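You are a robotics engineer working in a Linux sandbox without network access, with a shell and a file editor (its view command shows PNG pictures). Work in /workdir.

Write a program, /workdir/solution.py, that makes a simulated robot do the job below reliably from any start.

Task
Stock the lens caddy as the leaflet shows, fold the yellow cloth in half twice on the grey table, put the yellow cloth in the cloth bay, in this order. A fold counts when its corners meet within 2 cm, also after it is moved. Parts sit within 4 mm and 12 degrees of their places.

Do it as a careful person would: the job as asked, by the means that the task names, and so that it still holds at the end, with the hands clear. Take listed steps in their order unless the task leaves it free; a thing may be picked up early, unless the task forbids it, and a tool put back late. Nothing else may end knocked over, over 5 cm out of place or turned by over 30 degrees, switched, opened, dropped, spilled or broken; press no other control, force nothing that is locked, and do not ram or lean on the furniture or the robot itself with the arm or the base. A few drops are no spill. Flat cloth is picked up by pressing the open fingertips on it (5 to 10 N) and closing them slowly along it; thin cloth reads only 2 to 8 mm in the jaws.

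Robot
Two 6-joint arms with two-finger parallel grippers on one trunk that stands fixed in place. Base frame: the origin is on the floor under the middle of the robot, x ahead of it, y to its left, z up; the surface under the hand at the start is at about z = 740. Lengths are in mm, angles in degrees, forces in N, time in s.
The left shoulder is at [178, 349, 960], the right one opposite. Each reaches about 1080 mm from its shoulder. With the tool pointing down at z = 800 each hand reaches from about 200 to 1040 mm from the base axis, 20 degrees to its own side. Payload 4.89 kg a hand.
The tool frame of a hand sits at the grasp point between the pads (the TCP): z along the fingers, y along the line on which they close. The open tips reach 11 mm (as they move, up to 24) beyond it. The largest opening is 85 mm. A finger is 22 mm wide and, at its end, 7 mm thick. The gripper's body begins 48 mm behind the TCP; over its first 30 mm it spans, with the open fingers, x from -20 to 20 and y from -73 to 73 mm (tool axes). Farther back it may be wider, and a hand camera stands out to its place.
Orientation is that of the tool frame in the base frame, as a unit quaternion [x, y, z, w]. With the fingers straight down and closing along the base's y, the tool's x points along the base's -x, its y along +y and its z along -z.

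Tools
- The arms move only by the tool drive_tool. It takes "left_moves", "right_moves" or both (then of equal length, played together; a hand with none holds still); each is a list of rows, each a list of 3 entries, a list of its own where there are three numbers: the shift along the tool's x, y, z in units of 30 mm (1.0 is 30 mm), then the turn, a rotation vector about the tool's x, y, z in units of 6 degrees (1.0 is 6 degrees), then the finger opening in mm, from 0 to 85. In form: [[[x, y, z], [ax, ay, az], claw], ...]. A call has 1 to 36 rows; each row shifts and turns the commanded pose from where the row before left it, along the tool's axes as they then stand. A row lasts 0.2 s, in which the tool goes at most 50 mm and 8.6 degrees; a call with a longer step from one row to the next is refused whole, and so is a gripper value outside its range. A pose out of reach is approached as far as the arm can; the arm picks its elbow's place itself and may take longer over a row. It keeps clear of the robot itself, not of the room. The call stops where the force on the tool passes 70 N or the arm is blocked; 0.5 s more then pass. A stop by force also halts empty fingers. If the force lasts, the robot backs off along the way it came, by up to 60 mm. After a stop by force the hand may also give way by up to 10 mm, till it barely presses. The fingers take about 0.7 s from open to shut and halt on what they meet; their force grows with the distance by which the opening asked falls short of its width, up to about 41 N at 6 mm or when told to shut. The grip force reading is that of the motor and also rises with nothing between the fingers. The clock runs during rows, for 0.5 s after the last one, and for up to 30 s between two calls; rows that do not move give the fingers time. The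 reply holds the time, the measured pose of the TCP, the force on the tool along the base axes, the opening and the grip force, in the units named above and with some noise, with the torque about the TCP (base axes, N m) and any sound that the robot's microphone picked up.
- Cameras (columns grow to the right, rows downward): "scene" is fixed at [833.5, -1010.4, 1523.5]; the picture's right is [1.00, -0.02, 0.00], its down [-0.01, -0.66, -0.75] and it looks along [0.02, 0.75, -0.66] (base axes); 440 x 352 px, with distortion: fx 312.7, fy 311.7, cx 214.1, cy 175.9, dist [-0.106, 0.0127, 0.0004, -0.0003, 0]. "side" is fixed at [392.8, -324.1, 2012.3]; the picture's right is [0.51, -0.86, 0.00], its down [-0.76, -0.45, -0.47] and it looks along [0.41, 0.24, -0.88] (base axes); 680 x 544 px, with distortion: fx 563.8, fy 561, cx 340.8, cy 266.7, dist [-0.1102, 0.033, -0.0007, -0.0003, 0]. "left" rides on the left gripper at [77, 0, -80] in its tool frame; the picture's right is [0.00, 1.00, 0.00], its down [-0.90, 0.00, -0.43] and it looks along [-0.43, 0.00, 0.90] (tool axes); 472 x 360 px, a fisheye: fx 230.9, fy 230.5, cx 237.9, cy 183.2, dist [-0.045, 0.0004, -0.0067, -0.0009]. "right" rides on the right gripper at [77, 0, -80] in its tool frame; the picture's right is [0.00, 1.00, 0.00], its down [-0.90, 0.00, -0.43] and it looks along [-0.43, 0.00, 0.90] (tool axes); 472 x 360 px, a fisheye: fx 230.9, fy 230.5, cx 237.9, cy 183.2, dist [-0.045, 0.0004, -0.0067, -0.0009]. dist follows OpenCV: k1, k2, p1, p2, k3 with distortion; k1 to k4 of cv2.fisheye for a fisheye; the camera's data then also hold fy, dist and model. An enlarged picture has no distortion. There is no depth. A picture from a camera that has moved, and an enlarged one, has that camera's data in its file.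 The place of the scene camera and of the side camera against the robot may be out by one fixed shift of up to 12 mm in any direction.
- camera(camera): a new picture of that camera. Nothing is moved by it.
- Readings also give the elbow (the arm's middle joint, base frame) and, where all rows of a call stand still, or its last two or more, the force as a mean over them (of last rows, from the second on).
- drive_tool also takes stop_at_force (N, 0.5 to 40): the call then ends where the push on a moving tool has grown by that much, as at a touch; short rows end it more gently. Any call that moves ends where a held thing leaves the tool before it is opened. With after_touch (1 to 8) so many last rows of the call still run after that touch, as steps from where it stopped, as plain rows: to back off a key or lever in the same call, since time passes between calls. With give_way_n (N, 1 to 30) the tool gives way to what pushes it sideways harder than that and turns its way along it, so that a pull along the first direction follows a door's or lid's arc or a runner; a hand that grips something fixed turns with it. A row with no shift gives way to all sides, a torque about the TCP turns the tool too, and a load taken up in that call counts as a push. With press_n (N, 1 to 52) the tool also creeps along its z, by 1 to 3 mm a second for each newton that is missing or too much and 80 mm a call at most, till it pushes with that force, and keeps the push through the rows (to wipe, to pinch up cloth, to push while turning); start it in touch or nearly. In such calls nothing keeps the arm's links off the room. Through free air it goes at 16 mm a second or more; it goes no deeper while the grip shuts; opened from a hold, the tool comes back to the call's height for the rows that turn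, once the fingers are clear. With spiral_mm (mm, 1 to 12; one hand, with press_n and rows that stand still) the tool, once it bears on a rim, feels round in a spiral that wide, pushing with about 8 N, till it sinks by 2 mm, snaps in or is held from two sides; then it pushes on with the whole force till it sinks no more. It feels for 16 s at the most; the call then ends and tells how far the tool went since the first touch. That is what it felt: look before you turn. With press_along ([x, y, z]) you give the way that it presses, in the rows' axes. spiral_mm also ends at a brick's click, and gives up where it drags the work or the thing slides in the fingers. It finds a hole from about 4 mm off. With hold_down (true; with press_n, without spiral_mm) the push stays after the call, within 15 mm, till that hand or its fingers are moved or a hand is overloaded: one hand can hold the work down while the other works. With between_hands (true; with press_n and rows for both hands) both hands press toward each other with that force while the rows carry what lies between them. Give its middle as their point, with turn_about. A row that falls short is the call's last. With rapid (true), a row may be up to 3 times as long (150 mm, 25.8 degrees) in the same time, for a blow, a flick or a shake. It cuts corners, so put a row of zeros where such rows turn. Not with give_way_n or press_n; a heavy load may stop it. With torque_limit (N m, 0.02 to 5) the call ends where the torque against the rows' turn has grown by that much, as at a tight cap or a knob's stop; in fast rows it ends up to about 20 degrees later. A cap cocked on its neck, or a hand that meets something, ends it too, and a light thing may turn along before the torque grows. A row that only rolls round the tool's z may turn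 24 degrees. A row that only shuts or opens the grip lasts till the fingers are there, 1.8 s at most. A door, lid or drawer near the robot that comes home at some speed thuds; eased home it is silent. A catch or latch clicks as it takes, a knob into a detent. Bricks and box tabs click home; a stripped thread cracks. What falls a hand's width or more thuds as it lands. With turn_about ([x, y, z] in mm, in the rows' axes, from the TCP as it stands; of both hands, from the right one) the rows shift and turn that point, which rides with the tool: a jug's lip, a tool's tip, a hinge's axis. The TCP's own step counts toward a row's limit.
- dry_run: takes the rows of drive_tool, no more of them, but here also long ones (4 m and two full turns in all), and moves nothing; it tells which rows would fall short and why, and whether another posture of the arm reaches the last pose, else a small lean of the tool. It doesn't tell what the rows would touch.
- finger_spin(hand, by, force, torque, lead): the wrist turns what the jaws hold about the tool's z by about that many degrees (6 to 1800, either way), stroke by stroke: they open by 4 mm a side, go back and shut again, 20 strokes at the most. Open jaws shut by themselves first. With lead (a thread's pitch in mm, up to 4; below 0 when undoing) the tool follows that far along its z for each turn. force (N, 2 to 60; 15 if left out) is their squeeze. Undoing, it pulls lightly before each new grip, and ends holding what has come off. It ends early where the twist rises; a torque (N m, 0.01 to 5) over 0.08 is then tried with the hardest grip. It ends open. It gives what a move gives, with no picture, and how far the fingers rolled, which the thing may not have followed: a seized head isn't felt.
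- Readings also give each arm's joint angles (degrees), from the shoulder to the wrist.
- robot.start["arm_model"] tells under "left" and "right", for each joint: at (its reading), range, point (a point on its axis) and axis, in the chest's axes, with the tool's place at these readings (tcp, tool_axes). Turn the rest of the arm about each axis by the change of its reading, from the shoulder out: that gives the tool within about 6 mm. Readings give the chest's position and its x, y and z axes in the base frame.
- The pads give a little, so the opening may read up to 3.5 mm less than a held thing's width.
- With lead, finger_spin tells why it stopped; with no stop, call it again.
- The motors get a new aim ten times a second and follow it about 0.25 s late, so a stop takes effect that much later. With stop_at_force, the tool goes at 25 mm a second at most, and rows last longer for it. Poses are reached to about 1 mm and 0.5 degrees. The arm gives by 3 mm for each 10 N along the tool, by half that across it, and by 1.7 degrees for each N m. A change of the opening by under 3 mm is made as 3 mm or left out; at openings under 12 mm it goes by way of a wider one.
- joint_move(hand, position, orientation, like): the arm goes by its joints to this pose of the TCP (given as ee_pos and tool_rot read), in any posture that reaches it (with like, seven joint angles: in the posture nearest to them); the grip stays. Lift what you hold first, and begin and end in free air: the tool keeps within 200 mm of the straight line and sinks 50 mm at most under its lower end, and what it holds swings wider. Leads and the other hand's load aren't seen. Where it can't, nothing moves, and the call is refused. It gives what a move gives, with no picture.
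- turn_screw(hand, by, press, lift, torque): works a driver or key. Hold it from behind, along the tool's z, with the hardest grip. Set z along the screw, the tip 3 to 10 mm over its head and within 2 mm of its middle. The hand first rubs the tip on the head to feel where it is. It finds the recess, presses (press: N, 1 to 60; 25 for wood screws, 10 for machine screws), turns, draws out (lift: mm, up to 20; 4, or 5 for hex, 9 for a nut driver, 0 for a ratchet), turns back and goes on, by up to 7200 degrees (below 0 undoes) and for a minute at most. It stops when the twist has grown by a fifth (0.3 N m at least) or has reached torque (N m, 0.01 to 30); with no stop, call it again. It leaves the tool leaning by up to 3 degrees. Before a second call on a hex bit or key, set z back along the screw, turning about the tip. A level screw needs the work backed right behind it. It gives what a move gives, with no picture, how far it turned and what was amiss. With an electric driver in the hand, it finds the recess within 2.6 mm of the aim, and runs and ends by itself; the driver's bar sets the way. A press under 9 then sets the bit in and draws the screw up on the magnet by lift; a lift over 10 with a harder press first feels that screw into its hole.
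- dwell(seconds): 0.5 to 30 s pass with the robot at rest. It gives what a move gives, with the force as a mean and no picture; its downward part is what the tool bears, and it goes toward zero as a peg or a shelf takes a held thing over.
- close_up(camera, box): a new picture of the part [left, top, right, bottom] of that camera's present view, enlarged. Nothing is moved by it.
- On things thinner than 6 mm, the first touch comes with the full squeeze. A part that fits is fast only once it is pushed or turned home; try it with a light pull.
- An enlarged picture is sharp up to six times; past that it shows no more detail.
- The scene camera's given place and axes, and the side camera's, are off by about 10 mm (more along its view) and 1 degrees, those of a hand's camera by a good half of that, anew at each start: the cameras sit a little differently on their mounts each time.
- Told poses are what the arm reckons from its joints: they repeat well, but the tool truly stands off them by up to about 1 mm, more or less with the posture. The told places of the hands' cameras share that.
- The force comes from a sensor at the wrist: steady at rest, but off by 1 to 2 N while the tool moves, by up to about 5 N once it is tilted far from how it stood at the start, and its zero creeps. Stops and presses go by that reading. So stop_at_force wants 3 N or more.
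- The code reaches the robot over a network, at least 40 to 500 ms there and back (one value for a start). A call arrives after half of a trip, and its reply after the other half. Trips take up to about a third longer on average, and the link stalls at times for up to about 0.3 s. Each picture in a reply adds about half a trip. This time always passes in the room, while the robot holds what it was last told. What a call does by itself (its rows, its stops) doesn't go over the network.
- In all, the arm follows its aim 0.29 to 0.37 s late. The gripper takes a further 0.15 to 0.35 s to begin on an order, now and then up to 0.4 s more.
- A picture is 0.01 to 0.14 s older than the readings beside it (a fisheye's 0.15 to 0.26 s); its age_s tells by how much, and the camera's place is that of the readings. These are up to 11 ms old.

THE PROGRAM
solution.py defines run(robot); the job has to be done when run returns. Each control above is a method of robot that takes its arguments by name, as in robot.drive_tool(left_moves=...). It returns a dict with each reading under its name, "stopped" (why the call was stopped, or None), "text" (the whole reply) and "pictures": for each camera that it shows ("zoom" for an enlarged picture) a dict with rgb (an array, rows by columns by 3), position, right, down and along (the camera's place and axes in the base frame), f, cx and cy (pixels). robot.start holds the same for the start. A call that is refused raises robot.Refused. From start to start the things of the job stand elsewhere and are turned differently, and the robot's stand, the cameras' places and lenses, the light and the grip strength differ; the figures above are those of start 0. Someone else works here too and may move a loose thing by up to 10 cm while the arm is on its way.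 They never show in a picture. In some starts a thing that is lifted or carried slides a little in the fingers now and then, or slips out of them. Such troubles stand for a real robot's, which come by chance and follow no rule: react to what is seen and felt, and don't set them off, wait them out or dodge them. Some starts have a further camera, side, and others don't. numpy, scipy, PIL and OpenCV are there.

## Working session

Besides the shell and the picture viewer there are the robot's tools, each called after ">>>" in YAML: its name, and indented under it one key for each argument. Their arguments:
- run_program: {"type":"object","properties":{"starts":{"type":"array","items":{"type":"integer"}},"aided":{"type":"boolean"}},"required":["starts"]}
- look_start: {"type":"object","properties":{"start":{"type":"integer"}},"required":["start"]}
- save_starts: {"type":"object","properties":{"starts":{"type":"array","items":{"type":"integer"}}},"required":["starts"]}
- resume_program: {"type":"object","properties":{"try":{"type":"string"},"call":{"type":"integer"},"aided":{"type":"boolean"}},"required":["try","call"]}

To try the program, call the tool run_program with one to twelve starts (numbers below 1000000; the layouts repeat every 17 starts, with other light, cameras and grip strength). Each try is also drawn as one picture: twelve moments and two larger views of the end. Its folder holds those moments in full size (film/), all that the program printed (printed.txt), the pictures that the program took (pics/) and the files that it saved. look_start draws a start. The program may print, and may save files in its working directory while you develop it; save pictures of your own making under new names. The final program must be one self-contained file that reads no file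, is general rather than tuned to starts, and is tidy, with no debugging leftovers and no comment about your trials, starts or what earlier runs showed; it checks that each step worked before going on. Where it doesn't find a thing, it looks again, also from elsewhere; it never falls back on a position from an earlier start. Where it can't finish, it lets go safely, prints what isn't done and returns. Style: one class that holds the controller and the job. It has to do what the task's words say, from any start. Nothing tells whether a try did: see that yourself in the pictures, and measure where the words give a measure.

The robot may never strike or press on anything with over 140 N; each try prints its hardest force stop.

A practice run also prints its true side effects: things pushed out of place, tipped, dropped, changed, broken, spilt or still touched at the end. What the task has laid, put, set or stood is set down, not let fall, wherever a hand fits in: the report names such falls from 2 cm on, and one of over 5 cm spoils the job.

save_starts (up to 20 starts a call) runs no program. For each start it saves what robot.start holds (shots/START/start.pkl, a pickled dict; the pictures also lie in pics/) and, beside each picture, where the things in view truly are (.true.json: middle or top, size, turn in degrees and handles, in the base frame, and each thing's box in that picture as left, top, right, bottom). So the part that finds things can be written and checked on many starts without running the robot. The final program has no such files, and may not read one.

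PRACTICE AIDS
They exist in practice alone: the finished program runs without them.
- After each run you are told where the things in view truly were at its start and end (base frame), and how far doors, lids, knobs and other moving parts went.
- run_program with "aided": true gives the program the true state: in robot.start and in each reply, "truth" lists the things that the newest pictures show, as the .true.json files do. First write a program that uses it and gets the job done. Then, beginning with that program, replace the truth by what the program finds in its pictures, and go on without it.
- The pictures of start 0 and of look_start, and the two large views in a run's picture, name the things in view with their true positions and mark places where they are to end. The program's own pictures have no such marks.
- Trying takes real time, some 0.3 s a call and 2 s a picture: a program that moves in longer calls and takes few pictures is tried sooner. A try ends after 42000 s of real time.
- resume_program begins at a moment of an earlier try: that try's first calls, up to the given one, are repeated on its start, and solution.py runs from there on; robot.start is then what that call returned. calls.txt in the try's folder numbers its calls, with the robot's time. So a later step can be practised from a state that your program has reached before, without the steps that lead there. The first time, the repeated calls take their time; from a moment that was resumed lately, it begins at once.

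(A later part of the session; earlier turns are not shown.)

```bash
cd /workdir && cat src/20_camera.py src/25_table.py src/30_caddy.py src/40_shapes.py
```

```text
    # ----------------------------------------------------------------- cameras

    @staticmethod
    def project(picture, points):
        """The pixels at which a picture shows these points."""
        seen = (np.asarray(points, float) - picture["eye"]) @ picture["axes"]
        if picture.get("model") == "fisheye":
            aside = np.maximum(np.hypot(seen[..., 0], seen[..., 1]), 1e-9)
            angle = np.minimum(np.arctan2(aside, seen[..., 2]), 1.4)
            scale = angle * np.polyval(np.r_[picture["dist"][::-1], 1.0], angle ** 2) / aside
        else:
            scale = 1 / np.maximum(seen[..., 2], 1e-3)
        focal = np.array([picture["f"], picture.get("fy", picture["f"])])
        return seen[..., :2] * scale[..., None] * focal + [picture["cx"], picture["cy"]]

    @staticmethod
    def sample(image, pixels, outside=0.0):
        """The image's values at these pixels."""
        flat = np.clip(pixels.reshape(-1, 2), -9, 9999).astype(np.float32)
        grid = np.resize(flat, (len(flat) // 1000 + 1, 1000, 2))
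        values = cv2.remap(np.asarray(image, np.float32), grid, None, cv2.INTER_LINEAR,
                           borderValue=(outside,) * 4)
        return values.reshape(-1, *image.shape[2:])[:len(flat)].reshape(*pixels.shape[:-1], *image.shape[2:])

    @staticmethod
    def mounted(picture, mount):
        """The picture with its camera put right by the mount's shift and turn."""
        u, _, v = np.linalg.svd(np.array([picture["right"], picture["down"], picture["along"]]).T)
        axes = u @ v
        return dict(picture, eye=picture["position"] + axes @ mount[:3],
                    axes=axes @ Rotation.from_rotvec(mount[3:], degrees=True).as_matrix())

    def camera_at(self, hand, pose):
        """The hand's camera, without a picture, as it stands at a pose."""
        rotation = self.attitude(pose)
        told = {key: rotation.apply(self.lens[hand][key]) for key in ("position", "right", "down", "along")}
        told["position"] += pose[:3]
        return self.mounted({**self.lens[hand], **told}, self.mount[hand])

    def look(self, hand, points=None):
        """A new picture from a hand's camera, enlarged to the points if any are given."""
        pose = self.pose(hand)
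        box = None
        if points is not None:
            pixels = self.project(self.camera_at(hand, pose), points).reshape(-1, 2)
            low = np.maximum(pixels.min(0) - 3, 0)
            high = np.minimum(pixels.max(0) + 3, self.lens[hand]["rgb"].shape[1::-1])
            if 20 < (high - low).min() and (high - low).max() < 300:
                box = [int(edge) for edge in np.r_[low, high]]
        if box:
            picture = self.robot.close_up(camera=hand, box=box)["pictures"]["zoom"]
        else:
            picture = self.robot.camera(camera=hand)["pictures"][hand]
        return self.develop(hand, picture, pose, self.width(hand))

    def develop(self, hand, picture, pose, opening):
        """Adds to a picture its true camera, what the fingers hide, and colours set by the table's grey."""
        self.skews[hand].append(picture["position"] - pose[:3] - self.attitude(pose).apply(CAMERA_PLACE))
        position = picture["position"] - np.median(self.skews[hand], 0)
        picture = self.mounted(dict(picture, hand=hand, position=position, opening=opening), self.mount[hand])
        rgb = picture["rgb"].astype(np.float32)
        hidden = np.zeros(rgb.shape[:2], np.uint8)
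        if picture.get("model") == "fisheye":
            rows, columns = np.indices(hidden.shape)
            hidden[np.hypot(columns - picture["cx"], rows - picture["cy"]) > 0.99 * picture["f"]] = 1
        margin = 1.5 if self.mount[hand].any() else 6.0
        boxes = self.hand_boxes(opening)[:9]
        boxes[3, 0, 1], boxes[7, 1, 1] = max(boxes[3, 0, 1], 10), min(boxes[7, 1, 1], -10)
        boxes[8, 1, 2] = -55
        for low, high in boxes:
            corners = np.stack(np.meshgrid(*np.linspace(low - margin, high + margin, 4).T), -1).reshape(-1, 3)
            pixels = self.project(picture, pose[:3] + self.attitude(pose).apply(corners))
            cv2.fillConvexPoly(hidden, cv2.convexHull(np.clip(pixels, -3000, 3000).astype(np.int32)), 1)
        picture["open"] = 1.0 - hidden
        shown = rgb[hidden == 0]
        grey = shown[(np.ptp(shown, axis=1) < 0.2 * shown.max(1)) & (shown @ [1, -1.84, 1] > 0) & (shown.max(1) < 250)]
        if len(grey) > 500:
            grey = grey[grey.sum(1) > 0.6 * np.percentile(grey.sum(1), 90)]
            self.grey[hand] = np.maximum(np.median(grey, 0), 30)
        picture["tone"] = cv2.GaussianBlur(rgb, (0, 0), 0.7) / self.grey[hand].astype(np.float32)
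        picture["hsv"] = cv2.cvtColor(picture["tone"], cv2.COLOR_RGB2HSV)
        return picture

    def coloured(self, picture, colour):
        """Which pixels show this colour."""
        hue, saturation, value = np.moveaxis(picture["hsv"], -1, 0)
        if colour in COLOURS:
            first, last, pale, dark = COLOURS[colour]
            sheen = np.clip((value - 0.85) / 0.15, 0, 1) * (colour == "yellow")
            return ((hue - first) % 360 < last - first + 14 * sheen) & (saturation > pale - 0.2 * sheen) & (value > dark)
        if colour == "black":
            return value < 0.47
        if colour == "dusky":
            return (value < 0.34) | self.coloured(picture, "violet")
        if colour == "brown":
            return (value < 0.85) & (saturation < 0.55)
        if colour in ("white", "steel"):
            return (saturation < 0.25) & (value > 0.25)
        return value > -1

    @staticmethod
    def plane(low, high, pitch, z):
        """A level grid of points, indexed by x and then by y."""
        x, y = np.meshgrid(np.arange(low[0], high[0], pitch), np.arange(low[1], high[1], pitch), indexing="ij")
        return np.stack([x, y, np.full(x.shape, float(z))], -1)

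    def share(self, pictures, images, grid):
        """The mean of an image per picture over the pictures that show each grid point, and their count."""
        total, count = np.zeros(grid.shape[:-1]), np.zeros(grid.shape[:-1])
        for picture, image in zip(pictures, images):
            pixels = self.project(picture, grid)
            shown = self.sample(picture["open"], pixels) > 0.99
            total += shown * self.sample(image, pixels)
            count += shown
        return total / np.maximum(count, 1), count

    def viewpoint(self, hand, point, distance, yaw, lean=0.0):
        """The pose at which the camera sees the point from that far, clear of the fingers, or None.

        With no lean the fingers point straight down. The hand leans out as far as reach and wall demand.
        """
        point = np.asarray(point, float)
        yaw = self.wrap(yaw, self.bearing(hand, point))
        out = self.outward(hand, point, yaw)
        for more in range(0, 55, 5):
            pose = np.array([0, 0, 0, yaw, lean + more * out[0], more * out[1]], float)
            pose[:3] = point - self.attitude(pose).apply(distance * SIGHT + CAMERA_PLACE)
            if self.fits(hand, pose, 10) and self.corners(pose, 85.0)[:, 2].min() > TABLE_Z + 115:
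                return pose
        return None

    # ---------------------------------------------------- fitting known shapes

    def drawn(self, picture, body, points, tangents):
        """Pixels and pixel normals of a body's edge points, and the pixels per mm at each."""
        places = body[0] + body[1].apply(points)
        pixels = self.project(picture, places)
        along = self.unit(self.project(picture, places + 0.5 * body[1].apply(tangents)) - pixels)
        normals = np.stack([along[:, 1], -along[:, 0]], -1)
        across = self.unit(np.cross(body[1].apply(tangents), places - picture["eye"]))
        scale = np.abs(np.sum((self.project(picture, places + across) - pixels) * normals, -1))
        return pixels, normals, np.maximum(scale, 0.1)

    def edge_strength(self, picture, pixels, normals, blur):
        """How clearly, from 0 to 1, the picture has an edge across each normal."""
        key = ("tensor", round(blur, 1))
        if key not in picture:
            smooth = cv2.GaussianBlur(np.log(picture["tone"] + 0.12), (0, 0), max(0.6, 0.6 * blur))
            dy, dx = np.gradient(smooth, axis=(0, 1))
            tensor = np.stack([(dx * dx).sum(-1), (dx * dy).sum(-1), (dy * dy).sum(-1)], -1)
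            picture[key] = cv2.GaussianBlur(tensor, (0, 0), max(0.5, 0.5 * blur)) * (1.5 + blur) ** 2
        xx, xy, yy = np.moveaxis(self.sample(picture[key], pixels), -1, 0)
        across = xx * normals[..., 0] ** 2 + 2 * xy * normals[..., 0] * normals[..., 1] + yy * normals[..., 1] ** 2
        step = np.sqrt(np.maximum(across, 0)) - np.sqrt(np.maximum(xx + yy - across, 0))
        return np.maximum(step, 0) / (np.abs(step) + 0.12)

    def sweep(self, picture, shape, body, shifts, pitch):
        """How well the shape fits the picture at each of these shifts from the body's place."""
        points, tangents, patches = shape(picture, body)
        _, normals, scale = self.drawn(picture, body, points, tangents)
        pixels = self.project(picture, body[0] + shifts[:, None] + body[1].apply(points))
        shown = self.sample(picture["open"], pixels) > 0.99
        strength = self.edge_strength(picture, pixels, normals, 0.5 * pitch * np.median(scale))
        score = np.where(shown, strength, 0.15).mean(1)
        right = []
        for colour, places in patches.items():
            pixels = self.project(picture, body[0] + shifts[:, None] + body[1].apply(places))
            shown = self.sample(picture["open"], pixels) > 0.99
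            right.append(np.where(shown, self.sample(self.coloured(picture, colour), pixels), 0.5).mean(1))
        return score * np.mean(right, 0) ** 2 if right else score

    def search(self, picture, shape, body, span, pitch):
        """The best fit of the shape within span of the body's place, and its score."""
        shifts = self.plane((-span, -span), (span + 0.1, span + 0.1), pitch, 0).reshape(-1, 3)
        scores = self.sweep(picture, shape, body, shifts, pitch)
        return (body[0] + shifts[scores.argmax()], body[1]), scores.max()

    def match(self, picture, shape, body, reach):
        """Pairs the shape's edge points with the nearest clear edges within reach mm of them."""
        points, tangents, _ = shape(picture, body)
        pixels, normals, scale = self.drawn(picture, body, points, tangents)
        offsets = np.linspace(-1, 1, 41) * (reach * scale[:, None] + 1.5)
        line = pixels[:, None] + offsets[..., None] * normals[:, None]
        aside = normals[:, None, ::-1] * [1, -1]
        strip = sum(self.sample(picture["tone"], line + k * aside) for k in (-1.5, 0, 1.5)) / 3
        slope = np.linalg.norm(ndimage.gaussian_filter1d(strip, 1.5, axis=1, order=1), axis=-1)
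        slope /= (strip.mean((1, 2))[:, None] + 0.12) * np.diff(offsets)[:, :1]
        peak = (slope > np.roll(slope, 1, 1)) & (slope >= np.roll(slope, -1, 1))
        peak[:, [0, -1]] = False
        best = (slope * peak * np.exp(-np.linspace(-1.3, 1.3, 41) ** 2)).argmax(1)
        index = np.arange(len(points))
        shown = self.sample(picture["open"], line).min(1) > 0.99
        found = shown & peak[index, best] & (slope[index, best] > 0.03)
        return dict(picture=picture, points=points[found], pixels=line[index, best][found],
                    normals=normals[found] / scale[found, None], shown=shown.sum())

    def solve(self, matches, body, slack, axes=Rotation.identity()):
        """Moves the body, by about slack along and about the axes, onto its matched edges.

        With twelve slacks the camera's mount is fitted too. Returns the body and how
        much of its visible outline lies on edges.
        """
        slack = np.asarray(slack, float)
        free = slack > 0
        hand = matches[0]["picture"]["hand"]

        def unpack(values):
            change = np.zeros(len(slack))
            change[free] = values * slack[free]
            swing = Rotation.from_rotvec(axes.apply(change[3:6]), degrees=True)
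            return (body[0] + axes.apply(change[:3]), swing * body[1]), change[6:]

        def misses(values):
            moved, mount = unpack(values)
            out = []
            for pair in matches:
                picture = self.mounted(pair["picture"], mount) if len(mount) else pair["picture"]
                pixels = self.project(picture, moved[0] + moved[1].apply(pair["points"]).reshape(-1, 3))
                out.append(np.sum((pixels - pair["pixels"]) * pair["normals"], -1))
            return np.concatenate(out + [0.3 * values])

        if sum(len(pair["points"]) for pair in matches) < 12:
            return body, 0.0
        rough = least_squares(misses, np.zeros(free.sum()), loss="soft_l1", f_scale=0.3)
        fine = least_squares(misses, rough.x, loss="cauchy", f_scale=0.3)
        moved, mount = unpack(fine.x)
        if len(mount):
            self.mount[hand] = mount
        pixel = np.concatenate([np.linalg.norm(pair["normals"], axis=-1) for pair in matches])
        close = np.sum(np.abs(fine.fun[:-free.sum()]) < np.maximum(0.7, pixel))
        return moved, close / sum(pair["shown"] for pair in matches)

    def align(self, picture, shape, body, slack, reaches=(2.5, 1.2), axes=Rotation.identity()):
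        """Fits the shape to the picture's edges from close by."""
        quality = 0.0
        for reach in reaches:
            body, quality = self.solve([self.match(picture, shape, body, reach)], body, slack, axes)
        return body, quality

    # --------------------------------------------------------------- the table

    def survey(self, hand, views):
        """Pictures of the table from high above, for views given as x, y and lean."""
        pictures = []
        for x, y, lean in views:
            pose = self.viewpoint(hand, [x, y, TABLE_Z], 420, 0, lean)
            if pose is not None and not self.travel(hand, pose, rest=2):
                pictures.append(self.look(hand))
                if self.held:
                    self.carried()
                    pictures[-1] = self.without(pictures[-1], [self.held])
        return pictures

    def spot_table(self, pictures):
        """The low and high corner of the table's top, or None."""
        grid = self.plane((250, -1000), (1300, 800), 4.0, TABLE_Z)
        grey = [(picture["hsv"][..., 1] < 0.13) & (picture["hsv"][..., 2] > 0.55)
                & (picture["tone"] @ [1, -1.88, 1] > 0) for picture in pictures]
        top = self.share(pictures, grey, grid)[0]
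        bounds = np.zeros((2, 2))
        for axis, least in ((1, 800), (0, 380)):
            steps = ndimage.gaussian_filter1d(top.sum(1 - axis), 1.0, order=1)
            line = grid[..., axis].mean(1 - axis)
            pairs = (steps[:, None] - steps) * (line - line[:, None] > least)
            bounds[:, axis] = line[list(np.unravel_index(pairs.argmax(), pairs.shape))]
            top *= np.abs(grid[..., 1] - (bounds[1, 1] - 300)) < 300
        return bounds if pairs.max() > 20 else None

    def find_table(self):
        """Finds the table's top from above, with both hands' cameras."""
        for _ in range(2):
            pictures = self.survey("right", [(560, -400, 0), (820, -330, 26)])
            self.park("right")
            pictures += self.survey("left", [(560, 30, 0), (560, 330, 0), (840, 330, 26), (840, 30, 26)])
            self.table = self.spot_table(pictures)
            if self.table is not None:
                return
        raise self.Unfinished("the table was not found")

    def overview(self, hand):
        """Pictures of the table from a hand's side."""
        self.park(OTHER[hand])
        self.opening[hand] = self.opening[hand] if self.held else 85.0
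        (front, right), (back, left) = self.table
        lanes = left - np.array([110, 370, 630]) if hand == "left" else right + np.array([260, 520])
        near, far = [[(x, y, lean) for y in lanes] for x, lean in ((front + 110, 0), (back - 150, 10))]
        return self.survey(hand, near + far[::-1])

    def spot_leaflet(self, pictures):
        """The middle of the lower edge of the leaflet on its easel, or None."""
        foot = np.array([[0, -EASEL_HALF, 2], [0, EASEL_HALF, 2]])
        corners = np.vstack([foot, foot[::-1] + EASEL_TOP])
        sides = np.roll(corners, -1, 0) - corners
        points = (corners + np.linspace(0.05, 0.95, 20)[:, None, None] * sides).reshape(-1, 3)
        outline = points, np.tile(self.unit(sides), (20, 1)), {}
        shifts = self.plane((-50, -50), (50, 50), 5.0, 0).reshape(-1, 3)
        best, most = None, 0.3
        for place in self.plane(self.table[0] + [50, 200], self.table[1] - [100, 150], 100.0, TABLE_Z).reshape(-1, 3):
            body = place, Rotation.identity()
            scores = np.mean([self.sweep(picture, lambda *_: outline, body, shifts, 5.0) for picture in pictures], 0)
            if scores.max() > most:
                best, most = place + shifts[scores.argmax()], scores.max()
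        self.note("leaflet", best, most)
        return best

    # --------------------------------------------------------------- the caddy

    def in_caddy(self, point):
        return self.caddy[0] + self.caddy[1].apply(point)

    def hole(self, name):
        """Where a part's foot stands when it is in its hole."""
        return self.in_caddy([*PARTS[name]["hole"][:2], CADDY_FLOOR])

    def caddy_shape(self, picture, body):
        """The rims of the empty holes and the walls' upper edges."""
        points, tangents = [], []
        for name, part in PARTS.items():
            if name not in self.stocked:
                x, y, radius = part["hole"]
                angle = np.linspace(0, 2 * np.pi, 40, endpoint=False)
                ring = np.stack([np.cos(angle), np.sin(angle), 0 * angle], -1)
                points.append([x, y, FOAM_TOP] + radius * ring)
                tangents.append(np.cross(UP, ring))
        eye = body[1].inv().apply(picture["eye"] - body[0])
        for axis in (0, 1):
            for sign in (-1, 1):
                wall = np.zeros((int(CADDY_HALF[1 - axis] / 8), 3))
                wall[:, axis] = sign * CADDY_HALF[axis]
                wall[:, 1 - axis] = np.linspace(-0.95, 0.95, len(wall)) * CADDY_HALF[1 - axis]
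                wall[:, 2] = CADDY_TOP if sign * eye[axis] < CADDY_HALF[axis] else 0.5
                points.append(wall)
                tangents.append(np.tile(np.eye(3)[1 - axis], (len(wall), 1)))
        return np.concatenate(points), np.concatenate(tangents), {}

    def spot_caddy(self, pictures):
        """The caddy's rough place from its blue bay and dark foam, or None."""
        grid = self.plane(self.table[0] - 30, self.table[1] + 30, 5.0, TABLE_Z + 20)
        blue = [self.coloured(picture, "blue") | self.stowed & self.coloured(picture, "yellow") for picture in pictures]
        dark = [tint | (picture["hsv"][..., 2] < 0.62) for tint, picture in zip(blue, pictures)]
        blue, dark = (self.share(pictures, masks, grid)[0].astype(np.float32) for masks in (blue, dark))
        around = self.plane((-200, -200), (201, 201), 5.0, 0)
        best, most = None, 0.75
        for angle in range(0, 360, 3):
            local = self.turn(-angle).apply(around.reshape(-1, 3))[:, :2].reshape(*around.shape[:2], 2)
            outside = (np.abs(local) - CADDY_HALF).max(-1)
            bay, foam = (outside < 0) & (local[..., 1] > -15), (outside < 0) & (local[..., 1] < -15)
            rim = (outside > 4) & (outside < 20)
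            score = (cv2.filter2D(blue, -1, bay / bay.sum() - 0.5 * foam / foam.sum() - 0.5 * rim / rim.sum())
                     + cv2.filter2D(dark, -1, 0.7 * (foam / foam.sum() - rim / rim.sum())))
            if score.max() > most:
                most = score.max()
                best = grid.reshape(-1, 3)[score.argmax()] * [1, 1, 0] + TABLE_Z * UP, self.turn(angle)
        self.note("spot caddy", most)
        return best

    def fit_caddy(self, picture, span):
        """The caddy as a picture shows it, within span of where it was, and the fit's quality."""
        turns = [self.turn(angle) * self.caddy[1] for angle in ((-2.5, 0, 2.5) if span > 6 else (0,))]
        body, _ = max((self.search(picture, self.caddy_shape, (self.caddy[0], rotation), span, 2.0)
                       for rotation in turns), key=lambda found: found[1])
        slack = [3, 3, 0, 0, 0, 2 if span > 6 else 0.2] if self.mount[picture["hand"]].any() else [3, 3, 5, 0.5, 0.5, 2]
        return self.align(picture, self.caddy_shape, body, slack, (3.0, 1.5, 1.0))

    def foam_corners(self):
        return self.in_caddy([[x, y, FOAM_TOP] for x in (-102, 102) for y in (-168, -8)])

    def calibrate(self, hand):
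        """Finds how the hand's camera sits on its mount, from views of the caddy's holes."""
        self.opening[hand] = 85.0
        matches = []
        for yaw, distance, lean, aside in CALIBRATION_VIEWS:
            middle = self.in_caddy(FOAM_MIDDLE)
            yaw += self.bearing(hand, middle)
            poses = (self.viewpoint(hand, middle + self.turn(yaw).apply([0, aside, 0]), distance + more, yaw, lean)
                     for more in range(0, 200, 25))
            pose = next((pose for pose in poses if pose is not None), None)
            if pose is None or self.travel(hand, pose, TABLE_Z + 160, rest=2):
                continue
            picture = self.look(hand, self.foam_corners())
            body, quality = self.fit_caddy(picture, 26)
            if quality > 0.55:
                matches.append(self.match(picture, self.caddy_shape, body, 1.0))
        if len(matches) < 4:
            return False
        slack = [20, 20, 0, 0, 0, 5, 1, 1, 1, 0.12, 0.12, 0.12]
        body, quality = self.solve(matches, self.caddy, slack)
        matches = [self.match(self.mounted(pair["picture"], self.mount[hand]), self.caddy_shape, body, 1.0)
                   for pair in matches]
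        body, quality = self.solve(matches, body, slack)
        self.note("calibration", hand, self.mount[hand], quality, body[0], body[1].as_euler("ZYX", degrees=True)[0])
        if quality < 0.65:
            self.mount[hand] = np.zeros(6)
            return False
        self.caddy = body
        return True

    # ---------------------------------------------------------- seeing the parts

    @staticmethod
    def height(name):
        return max(point[0] for point in PARTS[name]["profile"])

    @staticmethod
    def tilt(body):
        return np.degrees(np.arccos(np.clip(body[1].apply(UP)[2], -1, 1)))

    def part_shape(self, name):
        """The function that gives a part's visible edges and colour patches in a picture."""
        profile = PARTS[name]["profile"]
        heights = np.array([0.0] + [point[0] for point in profile] + [profile[-1][0]])
        radii = np.array([0.0] + [point[1] for point in profile] + [0.0])
        colours = [profile[0][2]] + [point[2] for point in profile]
        slopes = self.unit(np.stack([np.diff(radii), np.diff(heights)], -1))
        angle = np.linspace(0, 2 * np.pi, 36, endpoint=False)
        ring = np.stack([np.cos(angle), np.sin(angle), 0 * angle], -1)
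        section = np.stack([np.where(radii > 0, radii, -2), heights + 1], -1)
        solid = cv2.fillPoly(np.zeros((1000, 300), np.uint8), [(10 * section).astype(np.int32)], 1)
        solid = cv2.erode(solid, np.ones((7, 7), np.uint8))

        def shape(picture, body):
            eye = body[1].inv().apply(picture["eye"] - body[0])

            def visible(points):
                rays = points[:, None] + np.arange(2, 80, 2.0)[:, None] * self.unit(eye - points)[:, None]
                cuts = np.stack([np.hypot(rays[..., 0], rays[..., 1]), rays[..., 2] + 1], -1)
                columns, rows = np.moveaxis(np.clip(10 * cuts, 0, [299, 999]).astype(int), -1, 0)
                return ~solid[rows, columns].any(1) & (points[:, 2] > foam)

            square = np.array([np.sum((dz * ring - dr * UP) * self.unit(eye - radii[k] * ring - heights[k] * UP), -1)
                               for k, (dr, dz) in enumerate(slopes)])
            facing = square > 0
            sunk = self.caddy is not None and max(self.ground(body[0]), body[0][2]) < TABLE_Z + 2 * CADDY_FLOOR
            foam = FOAM_TOP - CADDY_FLOOR + 1 if sunk and self.ground(body[0]) > TABLE_Z and self.tilt(body) < 15 else -1
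            points, tangents, patches = [], [], {}
            for k, (dr, dz) in enumerate(slopes):
                if k:
                    marked = colours[k] != colours[k - 1]
                    rim = (facing[k] != facing[k - 1]) | (facing[k] & marked)
                    rim &= np.arange(len(ring)) % (1 if radii[k] > 10 else 2) == 0
                    points.append(radii[k] * ring[rim] + heights[k] * UP)
                    tangents.append(np.cross(UP, ring[rim]))
                length = np.hypot(radii[k + 1] - radii[k], heights[k + 1] - heights[k])
                steps = (np.arange(int(length / 3)) + 0.5)[:, None] * length / max(int(length / 3), 1)
                graze = (radii[k] + dr / max(dz, 1e-6) * (eye[2] - heights[k])) / np.hypot(*eye[:2])
                for sign in (-1, 1) if abs(graze) < 1 else ():
                    out = self.turn(sign * np.degrees(np.arccos(graze))).apply(self.unit(eye * [1, 1, 0]))
                    points.append((radii[k] + steps * dr) * out + (heights[k] + steps * dz) * UP)
                    tangents.append(np.tile(dr * out + dz * UP, (len(steps), 1)))
                front = ring[square[k] > max(0.25, 0.7 * square[k].max())][1::3]
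                for step in steps[1:-1:2, 0] if radii[k] > 7 else ():
                    patch = (radii[k] + step * dr) * front + (heights[k] + step * dz) * UP
                    patches.setdefault(colours[k], []).extend(patch[visible(patch)])
            points, tangents = np.concatenate(points), np.concatenate(tangents)
            shown = visible(points)
            patches = {colour: np.array(patch) for colour, patch in patches.items() if len(patch) > 3}
            return points[shown], tangents[shown], patches

        return shape
```

```bash
cd /workdir && cat src/45_spot.py
```

```text
    def surface(self, name, body):
        """Points all over a part."""
        heights, radii = np.array([point[:2] for point in PARTS[name]["profile"]], float).T
        angle = np.linspace(0, 2 * np.pi, 16, endpoint=False)
        ring = np.stack([np.cos(angle), np.sin(angle), 0 * angle], -1)
        heights = np.maximum.accumulate(heights) + 1e-3 * np.arange(len(heights))
        points = [np.interp(z, heights, radii) * ring + z * UP for z in np.linspace(0, self.height(name), 13)]
        return body[0] + body[1].apply(np.concatenate(points))

    def without(self, picture, names):
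        """The picture with these parts marked as hiding what lies behind them."""
        clear = picture["open"].copy()
        for name in names:
            pixels = np.clip(self.project(picture, self.surface(name, self.parts[name])), -3000, 3000)
            hull = cv2.convexHull(pixels.astype(np.int32))
            cv2.fillConvexPoly(clear, hull, 0.0)
            cv2.polylines(clear, [hull], True, 0.0, 3)
        return dict(picture, open=clear)

    def shows(self, picture, points):
        """Whether the points are in view, not far off and not behind the fingers."""
        points = np.atleast_2d(points)
        near = np.linalg.norm(points - picture["eye"], axis=-1) < 620
        return np.mean(near & (self.sample(picture["open"], self.project(picture, points)) > 0.99)) > 0.8

    def hints(self, name, pictures, level, count):
        """The places on a level over the table at which the pictures agree on a part's telling colour."""
        grid = self.plane(self.table[0], self.table[1], 4.0, TABLE_Z + level)
        hint = self.share(pictures, [self.coloured(picture, PARTS[name]["mark"][0]) for picture in pictures], grid)[0]
        hint = ndimage.gaussian_filter(hint, 1.5) - 0.7 * ndimage.gaussian_filter(hint, 9.0)
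        peaks = (hint == ndimage.maximum_filter(hint, 7)) & (hint > 0.1) & self.vacant(grid)
        return grid[peaks][np.argsort(-hint[peaks])[:count]]

    def vacant(self, places):
        """Which places lie left of the leaflet and aren't taken by a part that is known."""
        vacant = places[..., 1] > self.table[1][1] - PARTS_REACH
        for name, body in self.parts.items():
            middle = body[0] + body[1].apply(self.height(name) / 2 * UP)
            vacant &= np.linalg.norm(places[..., :2] - middle[:2], axis=-1) > PARTS[name]["hole"][2] + 8
        return vacant

    def candidates(self, name, pictures, ways, levels):
        """Guesses at a part that rests in one of these ways, with scores; the best first.

        A part with a telling colour is sought where that shows on these levels, any other all over the table.
        """
        if PARTS[name]["mark"][0]:
            places, span = np.vstack([self.hints(name, pictures, level, 6 // len(levels)) for level in levels]), 16
        else:
            low = np.r_[self.table[0][0], self.table[1][1] - PARTS_REACH]
            places, span = self.plane(low + 30, self.table[1] + 29, 60.0, TABLE_Z).reshape(-1, 3), 32
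        guesses = [self.resting(name, place, *way) for place in places for way in ways]
        found = self.rate(name, pictures, guesses, span, 4.0 if len(ways) > 1 else 3.2)
        return [(score, body) for score, body in found if self.vacant(self.mark(name, body))]

    @staticmethod
    def mark(name, body):
        return body[0] + body[1].apply(PARTS[name]["mark"][1] * UP)

    def rate(self, name, pictures, bodies, span, pitch):
        """Shifts each guess at a part to where the pictures together fit it best; the best first, with scores."""
        shifts = self.plane((-span, -span), (span + 0.1, span + 0.1), pitch, 0).reshape(-1, 3)
        shape, found = self.part_shape(name), []
        for body in bodies:
            views = [picture for picture in pictures if self.shows(picture, body[0] + body[1].apply(30 * UP))]
            views = sorted(views, key=lambda picture: np.linalg.norm(picture["eye"] - body[0]))[:4]
            if views:
                scores = sum(self.sweep(picture, shape, body, shifts, pitch) for picture in views) / (len(views) + 0.4)
                found.append((scores.max(), (body[0] + shifts[scores.argmax()], body[1])))
        return sorted(found, key=lambda entry: -entry[0])

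    def resting(self, name, mark, heading, tilt):
        """A part tilted towards a heading, with its mark over this place and its lowest point on the ground."""
        rotation = Rotation.from_euler("ZY", [heading, tilt], degrees=True)
        foot = mark - rotation.apply(PARTS[name]["mark"][1] * UP)
        points = self.surface(name, (foot, rotation))
        lowest = points[points[:, 2].argmin()]
        return foot + (self.ground(mark if tilt % 90 == 0 else lowest) - lowest[2]) * UP, rotation

    def spot_part(self, name, pictures):
        """A part that stands upright, or None."""
        found = self.rate(name, pictures, [(self.hole(name), Rotation.identity())], 0, 3.0)
        found = sorted(found + self.candidates(name, pictures, [(0, 0)], [PARTS[name]["mark"][1]]), key=lambda entry: -entry[0])
        self.note("spot", name, [(round(float(s), 2), b[0].round().tolist()) for s, b in found[:3]])
        for score, body in found[:4]:
            body = body if score > 0.45 else score > 0.2 and self.inspect(name, body, 12)
            if body:
                return body
        return None

    def spot_fallen(self, name, pictures):
        """A part that lies, leans or stands on its head, or None."""
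        radius, tried = PARTS[name]["hole"][2], []
        ways = [(heading, 90) for heading in range(0, 360 if PARTS[name]["mark"][0] else 180, 20)] + [(0, 0), (0, 180)]
        for score, body in self.candidates(name, pictures, ways, [radius + 3, FOAM_TOP + radius]):
            mark = self.mark(name, body)
            if len(tried) < 4 and score > 0.08 and all(np.linalg.norm(mark - other) > 50 for other in tried):
                tried.append(mark)
                self.note("fallen?", name, score, body[0], body[1].apply(UP))
                found = self.inspect_fallen(name, mark)
                if found:
                    return found
        return None

    def inspect_fallen(self, name, mark):
        """Looks from three sides at a part that may lie in any way near a place."""
        pictures = []
        for turn, lean in ((0, 0), (70, 22), (-70, 22)):
            if self.go_see(mark, 280, turn, lean):
                pictures.append(self.without(self.look(WORKER, mark + 105 * AROUND), set(self.parts) - {name}))
        ways = [(heading, 90) for heading in range(0, 360, 10)] + [(0, 0), (0, 180)]
        ways += [(heading, tilt) for tilt in (15, 32, 50, 65, 78, 102, 115, 130) for heading in range(0, 360, 20)]
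        guesses = [self.resting(name, mark, *way) for way in ways]
        guesses += [(foot + lift * UP, rotation) for foot, rotation in guesses[:36] for lift in (-18, 10, 20)]
        shape, fits = self.part_shape(name), []
        for _, body in self.rate(name, pictures, guesses, 16, 4.0)[:10]:
            for reach in (5.0, 3.0, 1.5, 1.0):
                matches = [self.match(picture, shape, body, reach) for picture in pictures]
                body, quality = self.solve(matches, body, [5, 5, 5, 8, 8, 0], body[1])
            fits += [(score * quality, body) for score, _ in self.rate(name, pictures, [body], 0, 1.5)]
        score, body = max(fits, key=lambda fit: fit[0], default=(0, None))
        for picture in pictures[:3] if body else ():
            self.note("fallen", name, score, body[0], body[1].apply(UP), picture=picture, shape=shape, body=body)
        return body if score > 0.22 else None

    def ground(self, place):
        """The height of what a thing at this place would stand on."""
        local = self.caddy[1].inv().apply(np.r_[place[:2], TABLE_Z] - self.caddy[0])
        if (np.abs(local[:2]) > CADDY_HALF).any():
            return TABLE_Z
        sunk = any(np.hypot(*(local[:2] - part["hole"][:2])) < part["hole"][2] / 2 for part in PARTS.values())
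        return TABLE_Z + (CADDY_FLOOR if sunk or local[1] > BAY_MIDDLE[1] - BAY_HALF[1] else FOAM_TOP)

    def fit_part(self, name, picture, body, span):
        """An upright part as a picture shows it within span of a place, or None."""
        shape = self.part_shape(name)
        nearer = [other for other, (place, _) in self.parts.items() if other != name
                  and np.linalg.norm(place - picture["eye"]) < np.linalg.norm(body[0] - picture["eye"])]
        picture = self.without(picture, nearer)
        body, score = self.search(picture, shape, body, span, 2.0)
        body, quality = self.align(picture, shape, body, [2, 2, 0, 0, 0, 0])
        self.note("fit", name, score, quality, body[0], picture=picture, shape=shape, body=body)
        return body if score > 0.22 and quality > 0.68 else None

    def go_see(self, point, distance, turn, lean):
        """Brings the working hand's camera to bear on a point; tells whether it could."""
        for more in range(0, 150, 25):
            pose = self.viewpoint(WORKER, point, distance + more, self.bearing(WORKER, point) + turn, lean)
            if pose is not None:
                return not self.travel(WORKER, pose, rest=2)
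        return False

    def inspect(self, name, body, span):
        """Looks closely, from one side after another, for an upright part near a place."""
        for turn in (0, 60, -60):
            if self.go_see(body[0] + 30 * UP, 250, turn, 25):
                found = self.fit_part(name, self.look(WORKER, self.around(name, body, span)), body, span)
                if found:
                    return found
        return None

    def around(self, name, body, span):
        """Points that bound a part wherever it is within span."""
        return (self.surface(name, body)[::4, None] + (span + 6) * AROUND).reshape(-1, 3)

    def find_caddy(self, pictures):
        """Finds the caddy anew, and with it the parts that it holds."""
        body = self.spot_caddy(pictures)
        if body is None:
            return False
        self.caddy = body
        return self.check_caddy() if self.mount[WORKER].any() else self.calibrate(WORKER)

    def check_caddy(self):
        """Looks, from one side after another, for the caddy near its place; tells whether it is there."""
        return any(self.go_see(self.in_caddy(FOAM_MIDDLE), 330, turn, 0) and self.follow_caddy(self.look(WORKER), 16)
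                   for turn in (0, 70, -70))

    def follow_caddy(self, picture, span):
        """Brings the caddy's place up to date from a picture; tells whether the picture showed it."""
        if self.held:
            self.carried()
        body, quality = self.fit_caddy(self.without(picture, self.parts), span)
        self.note("caddy", quality, body[0], body[1].as_euler("ZYX", degrees=True)[0], picture=self.without(picture, self.parts), shape=self.caddy_shape, body=body)
        if quality < 0.55:
            return False
        self.caddy = body
        self.parts.update({name: (self.hole(name), Rotation.identity()) for name in self.stocked})
        return True

    def find_things(self):
        """Finds the caddy, the cloth and every loose part anew."""
        self.parts = {}
        for _ in range(3):
            pictures = self.overview(WORKER)
            if self.find_caddy(pictures):
                break
        else:
            raise self.Unfinished("the caddy was not found")
        pictures = [self.mounted(picture, self.mount[WORKER]) for picture in pictures]
        table = self.spot_table(pictures)
        if table is not None and np.abs(table - self.table)[:, 0].max() < 30:
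            self.table[:, 0] = table[:, 0]
        self.note("table", self.table)
        self.heap = self.spot_cloth(pictures)
        for spot in (self.spot_part, self.spot_fallen):
            for name in sorted(PARTS, key=lambda name: PARTS[name]["mark"][0] is None):
                body = name not in self.parts and spot(name, pictures)
                if body:
                    self.parts[name] = body
```

```bash
cd /workdir && cat src/50_stock.py src/55_arms.py
```

```text
    # ------------------------------------------------------- stocking the caddy

    def obstacles(self, name):
        """Points on the caddy and on every part but this one."""
        top = self.plane(-CADDY_HALF, CADDY_HALF + 1, 7.0, CADDY_TOP).reshape(-1, 3)
        wall = (CADDY_HALF - np.abs(top[:, :2])).min(1) < 5
        foam = top[top[:, 1] < BAY_MIDDLE[1] - BAY_HALF[1]] - (CADDY_TOP - FOAM_TOP) * UP
        parts = [self.surface(other, body) for other, body in self.parts.items() if other != name]
        return np.vstack([self.in_caddy(top[wall]), self.in_caddy(foam), self.heap, *parts])

    def grasp(self, name, foot, yaw, pitch):
        """The pose that has an upright part at this place between the pads."""
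        height, width = PARTS[name]["hold"]
        pose = np.array([0, 0, 0, yaw, pitch, 0], float)
        lean = np.radians(abs(pitch))
        pinch = foot + (height + 10 * np.cos(lean) + 11 * np.sin(lean)) * UP
        pose[:3] = pinch - self.attitude(pose).apply((self.tip_length(width) - 10) * UP)
        return pose

    def room(self, pose, opening, points):
        """The room round the working hand on its way down to a pose, up to 12 mm; below zero it can't go there."""
        way = [self.raised(pose, by) for by in (0, 15, 35, 60, 125)]
        if self.corners(pose, opening)[:, 2].min() < TABLE_Z + 1:
            return -1.0
        if not all(self.fits(WORKER, passed, 0, opening) for passed in way):
            return -1.0
        return min(12.0, *(self.gap(passed, opening, points) for passed in way[:4]))

    def roomiest(self, name, pose_at, opening):
        """Of the poses that a function gives for each yaw, the one with the most room, and that room."""
        place = pose_at(0)[:3]
        points = self.obstacles(name)
        points = points[np.linalg.norm(points[:, :2] - place[:2], axis=1) < 260]
        poses = {turn: pose_at(self.bearing(WORKER, place) + turn) for turn in range(-140, 141, 10)}
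        rooms = {turn: self.room(pose, opening, points) - abs(turn) / 100 for turn, pose in poses.items()}
        turn = max(rooms, key=rooms.get)
        return rooms[turn], poses[turn]

    def plan(self, name):
        """The pose and opening with which to pick a part so that it can also be set into its hole."""
        width, plans = PARTS[name]["hold"][1], []
        for pitch in (0, 10, -10, 20, -20, 30, 40):
            put = self.roomiest(name, lambda yaw: self.grasp(name, self.hole(name), yaw, pitch), width + RELEASE)[0]
            for spare in (18, 9):
                room, pose = self.roomiest(name, lambda yaw: self.grasp(name, self.parts[name][0], yaw, pitch), width + spare)
                if room > -0.9:
                    plans.append((min(room, put + 2, spare / 2) - abs(pitch) / 10, pose, width + spare))
            if plans and max(plan[0] for plan in plans) > 5:
                break
        self.note("plan", name, *max(plans, key=lambda plan: plan[0], default=[None]))
        return max(plans, key=lambda plan: plan[0])[1:] if plans else None

    def unmoved(self, picture):
        """Whether the loose parts in this picture still are where they were seen."""
        for name, body in self.parts.items():
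            clear = self.without(picture, set(self.parts) - {name})
            if name not in self.stocked and self.shows(clear, self.surface(name, body)):
                if self.search(picture, self.part_shape(name), body, 8, 2.0)[1] < 0.2:
                    self.note("moved", name, picture=picture, shape=self.part_shape(name), body=body)
                    return False
        return True

    def pick(self, name):
        """Takes an upright part up; tells whether it is in the hand."""
        found = self.inspect(name, self.parts[name], 14)
        if found is None or not self.unmoved(self.look(WORKER)):
            return False
        self.parts[name] = found
        plan = self.plan(name)
        if plan is None:
            return False
        pose, self.opening[WORKER] = plan
        height = PARTS[name]["hold"][0]
        if self.travel(WORKER, self.raised(pose, CARRY - height), pose[2] + CARRY, rest=2):
            return False
        for rise in (self.height(name) + 8 - height, 0):
            found = self.fit_part(name, self.look(WORKER, self.around(name, self.parts[name], 8)), self.parts[name], 8)
            if found is not None:
                self.parts[name] = found
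                pose = self.grasp(name, found[0], *pose[3:5])
            if found is None or self.lower(self.raised(pose, rise)) > 2:
                self.go(WORKER, self.raised(pose, CARRY))
                return False
        return self.take(name)

    def lower(self, pose, step=5.0):
        """Brings the working hand over a pose and down to it till it touches; returns the height left."""
        over = np.r_[pose[:2], self.pose(WORKER)[2], pose[3:]]
        self.go(WORKER, over, pose, step=step, rest=2, stop_at_force=6)
        return self.pose(WORKER)[2] - pose[2]

    def take(self, name):
        """Shuts the fingers on a part and lifts it; tells whether it came along."""
        self.jaws({WORKER: PARTS[name]["hold"][1] - SQUEEZE}, 5)
        self.note("grip", name, self.width(WORKER), self.now[WORKER + "_grip_force"], self.now[WORKER + "_force"])
        here, (foot, rotation) = self.pose(WORKER), self.parts[name]
        back = self.attitude(here).inv()
        axis = self.unit(back.apply(rotation.apply(UP)) * [1, 0, 1])
        swing = Rotation.from_euler("y", np.arctan2(axis[0], axis[2]))
        self.held, self.in_hand = name, (back.apply(foot - here[:3]) * [1, 0, 1], swing)
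        if self.holds():
            self.go(WORKER, self.raised(here, 10), step=5.0)
        if self.holds():
            self.go(WORKER, self.raised(here, TABLE_Z + CARRY - min(foot[2], here[2])), step=25.0, rest=2)
        return self.holds()

    def holds(self):
        """Whether the jaws still stand on the part. If they don't, the hand is opened and drawn up."""
        if self.held and "left the tool" in (self.now["stopped"] or ""):
            self.jaws({WORKER: self.opening[WORKER]}, 4)
        if self.held and not self.opening[WORKER] + 1.0 < self.width(WORKER) < PARTS[self.held]["hold"][1] + 7:
            self.note("LOST", self.held, self.width(WORKER), self.pose(WORKER))
            self.let_go()
        return self.held is not None

    def let_go(self):
        """Opens the fingers a little and draws them straight up."""
        self.jaws({WORKER: max(PARTS[self.held]["hold"][1], self.width(WORKER)) + RELEASE}, 4)
        self.held = None
        here = self.pose(WORKER)
        self.go(WORKER, self.raised(here, max(0.0, TABLE_Z + 165 - here[2])), step=25.0, rest=2)

    def carried(self):
        """The held part as it stands in the room now."""
        pose = self.pose(WORKER)
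        rotation = self.attitude(pose)
        self.parts[self.held] = pose[:3] + rotation.apply(self.in_hand[0]), rotation * self.in_hand[1]
        return self.parts[self.held]

    def fit_held(self, picture):
        """Sees how far the part has slid in the fingers; tells whether it could be made out."""
        name = self.held
        pose, outline = self.pose(WORKER), self.part_shape(name)
        rotation = self.attitude(pose)
        pinch, (foot, upright) = pose[:3] + rotation.apply(12 * UP), self.carried()
        squash = max(0.0, 1 - (self.width(WORKER) + 1.2) / PARTS[name]["hold"][1])
        across = upright.inv().apply(rotation.apply([0, 1, 0]))

        def shape(picture, body):
            points, tangents, _ = outline(picture, body)
            points = points - squash * np.outer(points @ across, across)
            telling = np.abs(tangents @ across) > 0.6
            telling |= np.arange(len(points)) % 4 == 0
            return points[telling], tangents[telling], {}

        slides = self.plane((-8, -8), (8.1, 18), 1.0, 0)[..., [0, 2, 1]]
        fits = []
        for tilt in (0, -6, 6, -12, 12, -18, 18):
            swing = Rotation.from_rotvec(rotation.apply([0, tilt, 0]), degrees=True)
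            start = pinch + swing.apply(foot - pinch), swing * upright
            scores = self.sweep(picture, shape, start, rotation.apply(slides.reshape(-1, 3)), 1.0)
            scores = scores.reshape(slides.shape[:2])
            peaks = scores == ndimage.maximum_filter(scores, 4)
            for slide in slides[peaks][np.argsort(-scores[peaks])[:1 if tilt else 4]]:
                body = start[0] + rotation.apply(slide), start[1]
                body, quality = self.align(picture, shape, body, [0.5, 0, 0.5, 0, 1 if tilt else 0, 0], (1.0,), rotation)
                score = self.sweep(picture, shape, body, np.zeros((1, 3)), 0.5)[0] + quality / 3
                score -= np.abs(upright.inv().apply(rotation.apply(slide))) @ [0.015, 0.015, 0.003]
                fits.append((score - (0.09 + 0.004 * abs(tilt) if tilt else 0), quality, tilt, body))
        score, quality, tilt, body = max(fits, key=lambda fit: fit[0])
        self.note("held", name, score, quality, rotation.inv().apply(body[0] - foot), tilt, self.width(WORKER), picture=picture, shape=shape, body=body)
        self.dev_held(name, picture, body, foot, upright)
        if score < 0.45:
            return False
        self.in_hand = rotation.inv().apply(body[0] - pose[:3]), rotation.inv() * body[1]
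        self.carried()
        return True

    def placing(self, foot, yaw, tilt=0.0):
        """The pose at this yaw that has the held part's foot at a place, upright or at a tilt."""
        axis = self.in_hand[1].apply(UP)
        upright = np.degrees(np.arctan2(-axis[0], -axis[2]))
        pose = np.array([0, 0, 0, yaw, upright - np.sign(upright) * tilt, 0])
        pose[:3] = foot - self.attitude(pose).apply(self.in_hand[0])
        return pose

    def insert(self):
        """Sets the held part into its hole; tells whether it went home."""
        name = self.held
        for _ in range(2):
            room, pose = self.roomiest(name, lambda yaw: self.placing(self.hole(name), yaw), PARTS[name]["hold"][1] + RELEASE)
            pose = self.raised(pose, CARRY)
            if room < -0.9 or self.travel(WORKER, pose, pose[2], step=30.0, rest=2) or not self.holds():
                return False
            picture = self.look(WORKER)
            self.fit_held(picture)
            if self.follow_caddy(picture, 12):
                break
            self.find_things()
        else:
            return False
        for rise in (FOAM_TOP + 8, FOAM_TOP + 2):
            if self.lower(self.placing(self.hole(name) + rise * UP, pose[3])) > 2:
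                self.go(WORKER, self.raised(self.pose(WORKER), 6), rest=2)
            if not self.holds():
                return False
            view = [self.around(name, self.carried(), 8), self.around(name, (self.hole(name), self.caddy[1]), 30)]
            picture = self.look(WORKER, np.vstack(view))
            self.fit_held(picture)
            if not self.follow_caddy(picture, 4) and not self.follow_caddy(self.look(WORKER), 8):
                return False
        home = self.placing(self.hole(name), pose[3])
        self.settle(WORKER, self.raised(home, FOAM_TOP))
        left = self.lower(self.raised(home, -4), 2.0) - 4
        self.note("insert", name, self.pose(WORKER) - home, self.now[WORKER + "_force"])
        if left > SUNK and self.holds():
            down = self.attitude(home).inv().apply(-UP).tolist()
            self.drive({WORKER: self.still(WORKER, 4)}, press_n=9, spiral_mm=4, press_along=down)
            self.note("spiral", self.pose(WORKER) - home)
        return self.holds() and self.pose(WORKER)[2] < home[2] + SUNK

    def seated(self, name, picture):
        """Whether a picture shows a part sitting upright at the bottom of its hole."""
        shape, home = self.part_shape(name), (self.hole(name), Rotation.identity())
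        self.parts[name] = home
        nearer = [other for other in self.parts if other != name and self.height(other) > self.height(name) - 25]
        clear = self.without(picture, nearer)
        body, quality = self.align(clear, shape, home, [1, 1, 2, 1, 1, 0])
        score = self.sweep(clear, shape, body, np.zeros((1, 3)), 1.5)[0]
        top = self.height(name) * UP
        miss = body[0] + body[1].apply(top) - home[0] - top
        self.note("seated", name, score, quality, miss, self.tilt(body), picture=picture, shape=shape, body=body)
        return quality > 0.72 and score > 0.25 and np.hypot(*miss[:2]) < 5.5 and miss[2] < 8 and self.tilt(body) < 8

    def check_seat(self, name):
        """Looks, from one side after another, whether a part sits in its hole, and keeps the count."""
        home = self.hole(name), self.caddy[1]
        self.stocked.discard(name)
        for turn in (0, 90, -90):
            if self.go_see(home[0] + 40 * UP, 240, turn, 15) and self.seated(name, self.look(WORKER, self.around(name, home, 15))):
                self.stocked.add(name)
                return True
        return False

    def set_down(self):
        """Stands the held part on a free place of the table, or lays it there if it can't be turned so far."""
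        name, here = self.held, self.pose(WORKER)
        self.go(WORKER, self.raised(here, max(0.0, TRAVEL_Z - here[2])), step=25.0, rest=2)
        if not self.holds():
            return
        self.fit_held(self.look(WORKER))
        tilt, radius = (0, 0) if abs(self.placing(here[:3], 0)[4]) < 72 else (90, PARTS[name]["hole"][2] - 1)
        places = self.plane(self.table[1] - [np.ptp(self.table[:, 0]) - 70, 680], self.table[1] - 70, 20.0, TABLE_Z).reshape(-1, 3)
        free = np.linalg.norm(places[:, None, :2] - self.obstacles(name)[::3, :2], axis=-1).min(1)
        free *= [self.ground(place) == TABLE_Z for place in places]
        order = np.argsort(np.linalg.norm(places - here[:3], axis=1) / 20 - np.minimum(free, 85))
        options = [self.roomiest(name, lambda yaw: self.placing(place + radius * UP, yaw, tilt), PARTS[name]["hold"][1] + RELEASE)
                   for place in places[order[:24:3]]]
        pose = max(options, key=lambda option: min(option[0], 8))[1]
        self.travel(WORKER, self.raised(pose, CARRY), step=25.0, rest=2)
        if self.holds():
            self.fit_held(self.look(WORKER))
            pose = self.placing(self.carried()[0] * [1, 1, 0] + (TABLE_Z + radius) * UP, pose[3], tilt)
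            self.lower(self.raised(pose, 12))
            self.lower(self.raised(pose, -12), 2.0)
        if self.holds():
            self.note("set down", name, self.carried()[0], self.tilt(self.carried()), self.pose(WORKER))
            self.let_go()

    def take_fallen(self, name):
        """Takes a fallen part up in a way that lets the hand turn it upright; tells whether it is held."""
        body, (height, width) = self.parts[name], PARTS[name]["hold"]
        axis, points, plans = body[1].apply(UP), self.obstacles(name), []
        floor = self.surface(name, body)[:, 2].min() + 2.5
        for yaw in self.wrap(self.heading(axis) + np.arange(0, 360, 30), self.bearing(WORKER, body[0])):
            ahead, aside, up = self.turn(-yaw).apply(axis)
            swing = np.degrees(np.arctan2(ahead, up))
            swing -= 90 * np.sign(swing) * (abs(swing) > 125)
            for pitch, along, spare in product(range(-60, 61, 10), (8, 0, 16), (22, 12)):
                if abs(aside) < 0.1 and -66 < pitch + swing < 52:
                    pose = np.array([0, 0, 0, yaw, pitch, 0], float)
                    pose[:3] = body[0] + (height + along) * axis - self.attitude(pose).apply((self.tip_length(width) - 10) * UP)
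                    lift = max(0.0, floor - self.corners(pose, width)[:32, 2].min())
                    room = self.room(self.raised(pose, lift), width + spare, points)
                    ease = min(room, spare / 2) - max(abs(pitch), abs(pitch + swing)) / 10 - abs(along - 8) / 8
                    plans += [(ease, self.raised(pose, lift), width + spare)] if room >= 0 else []
        self.note("fallen plan", name, *max(plans, key=lambda plan: plan[0], default=[None]))
        if not plans:
            return False
        _, pose, self.opening[WORKER] = max(plans, key=lambda plan: plan[0])
        if self.travel(WORKER, self.raised(pose, CARRY)) or self.lower(pose) > 4:
            self.go(WORKER, self.raised(pose, CARRY))
            return False
        return self.take(name)

    def stock(self, name):
        """Puts one part into its hole; tells whether it sits there."""
        for attempt in range(10):
            if attempt or name not in self.parts:
                self.opening[WORKER] = 85.0
                self.note("again", name, picture=self.look(WORKER))
                self.find_things()
            if name not in self.parts:
                if attempt > 1:
                    return False
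            elif np.linalg.norm(self.parts[name][0] - self.hole(name)) < 6 and self.check_seat(name):
                return True
            elif self.tilt(self.parts[name]) > 8:
                self.take_fallen(name)
            elif self.pick(name) and self.insert():
                self.let_go()
                if self.check_seat(name):
                    return True
            if self.holds():
                self.set_down()
        return False

    # -------------------------------------------------------- both arms at once

    def limbs(self, hand, pose):
        """Balls, as x, y, z and radius, that fill a hand and its arm at a pose."""
        rotation = self.attitude(pose)
        along = rotation.apply(UP)
        wrist = pose[:3] - WRIST_BACK * along
        aside = self.turn(self.bearing(hand, wrist)).apply([0.0, 1.0, 0.0])
        link = wrist - WRIST_AHEAD * self.unit(np.cross(along, aside))
        forearm = link + SIDE[hand] * WRIST_ASIDE * aside
        back = self.shoulder[hand] - forearm
        rise = self.unit(np.cross(aside, back)) * np.sqrt(max(0.0, ARM_SPAN ** 2 - back @ back))
        elbow, inboard = forearm + 0.47 * back + 0.5 * rise, -SIDE[hand] * WRIST_ASIDE * aside
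        balls = [np.c_[pose[:3] + rotation.apply(HAND_BALLS[:, :3]), HAND_BALLS[:, 3]]]
        for start, end, radius in ((wrist + 60 * along, wrist - 15 * along, 58), (link, forearm, 58),
                                   (forearm, elbow, 52), (elbow, elbow + inboard, 66),
                                   (elbow + inboard, self.shoulder[hand] + inboard, 60)):
            balls.append(np.c_[np.linspace(start, end, 7), np.full(7, radius)])
        return np.vstack(balls)

    @staticmethod
    def apart(some, others):
        """The least distance between two sets of balls."""
        distances = np.linalg.norm(some[:, None, :3] - others[:, :3], axis=-1)
        return (distances - some[:, None, 3] - others[:, 3]).min(initial=1000.0)

    def tips_at(self, place, yaw, pitch=0.0, roll=0.0):
        """The pose that has the shut fingers' tips at a place."""
        pose = np.array([0, 0, 0, yaw, pitch, roll], float)
        pose[:3] = place - self.attitude(pose).apply(self.tip_length(0) * UP)
        return pose

    def tips(self, hand):
        pose = self.pose(hand)
        return pose[:3] + self.attitude(pose).apply(self.tip_length(0) * UP)

    def allowed(self, hand, options, rises):
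        """Of the options, each a cost and a pose, those that clear the room at these rises; the cheapest first."""
        for cost, pose in sorted(options, key=lambda option: option[0]):
            if all(self.fits(hand, self.raised(pose, rise), 5, PINCH) for rise in rises):
                balls = self.limbs(hand, pose)
                over = balls[2:][balls[2:, 0] + balls[2:, 3] > self.table[0][0]]
                if self.apart(balls, self.clutter) > 2 and (over[:, 2] - over[:, 3] > TABLE_Z).all():
                    yield cost, pose, balls

    def easiest(self, options, rises=(0,), gap=ARM_GAP):
        """The least cost at which each hand takes one of its options clear of the other, and the poses."""
        streams = [self.allowed(hand, options[hand], rises) for hand in options]
        found = [[] for _ in options]
        for count in (1, 8, 60):
            found = [some + list(islice(stream, count)) for some, stream in zip(found, streams)]
            for choice in sorted(product(*found), key=lambda choice: sum(option[0] for option in choice)):
                if len(choice) < 2 or self.apart(choice[0][2], choice[1][2]) > gap:
                    return sum(option[0] for option in choice), {hand: one[1] for hand, one in zip(options, choice)}
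        return np.inf, None
```

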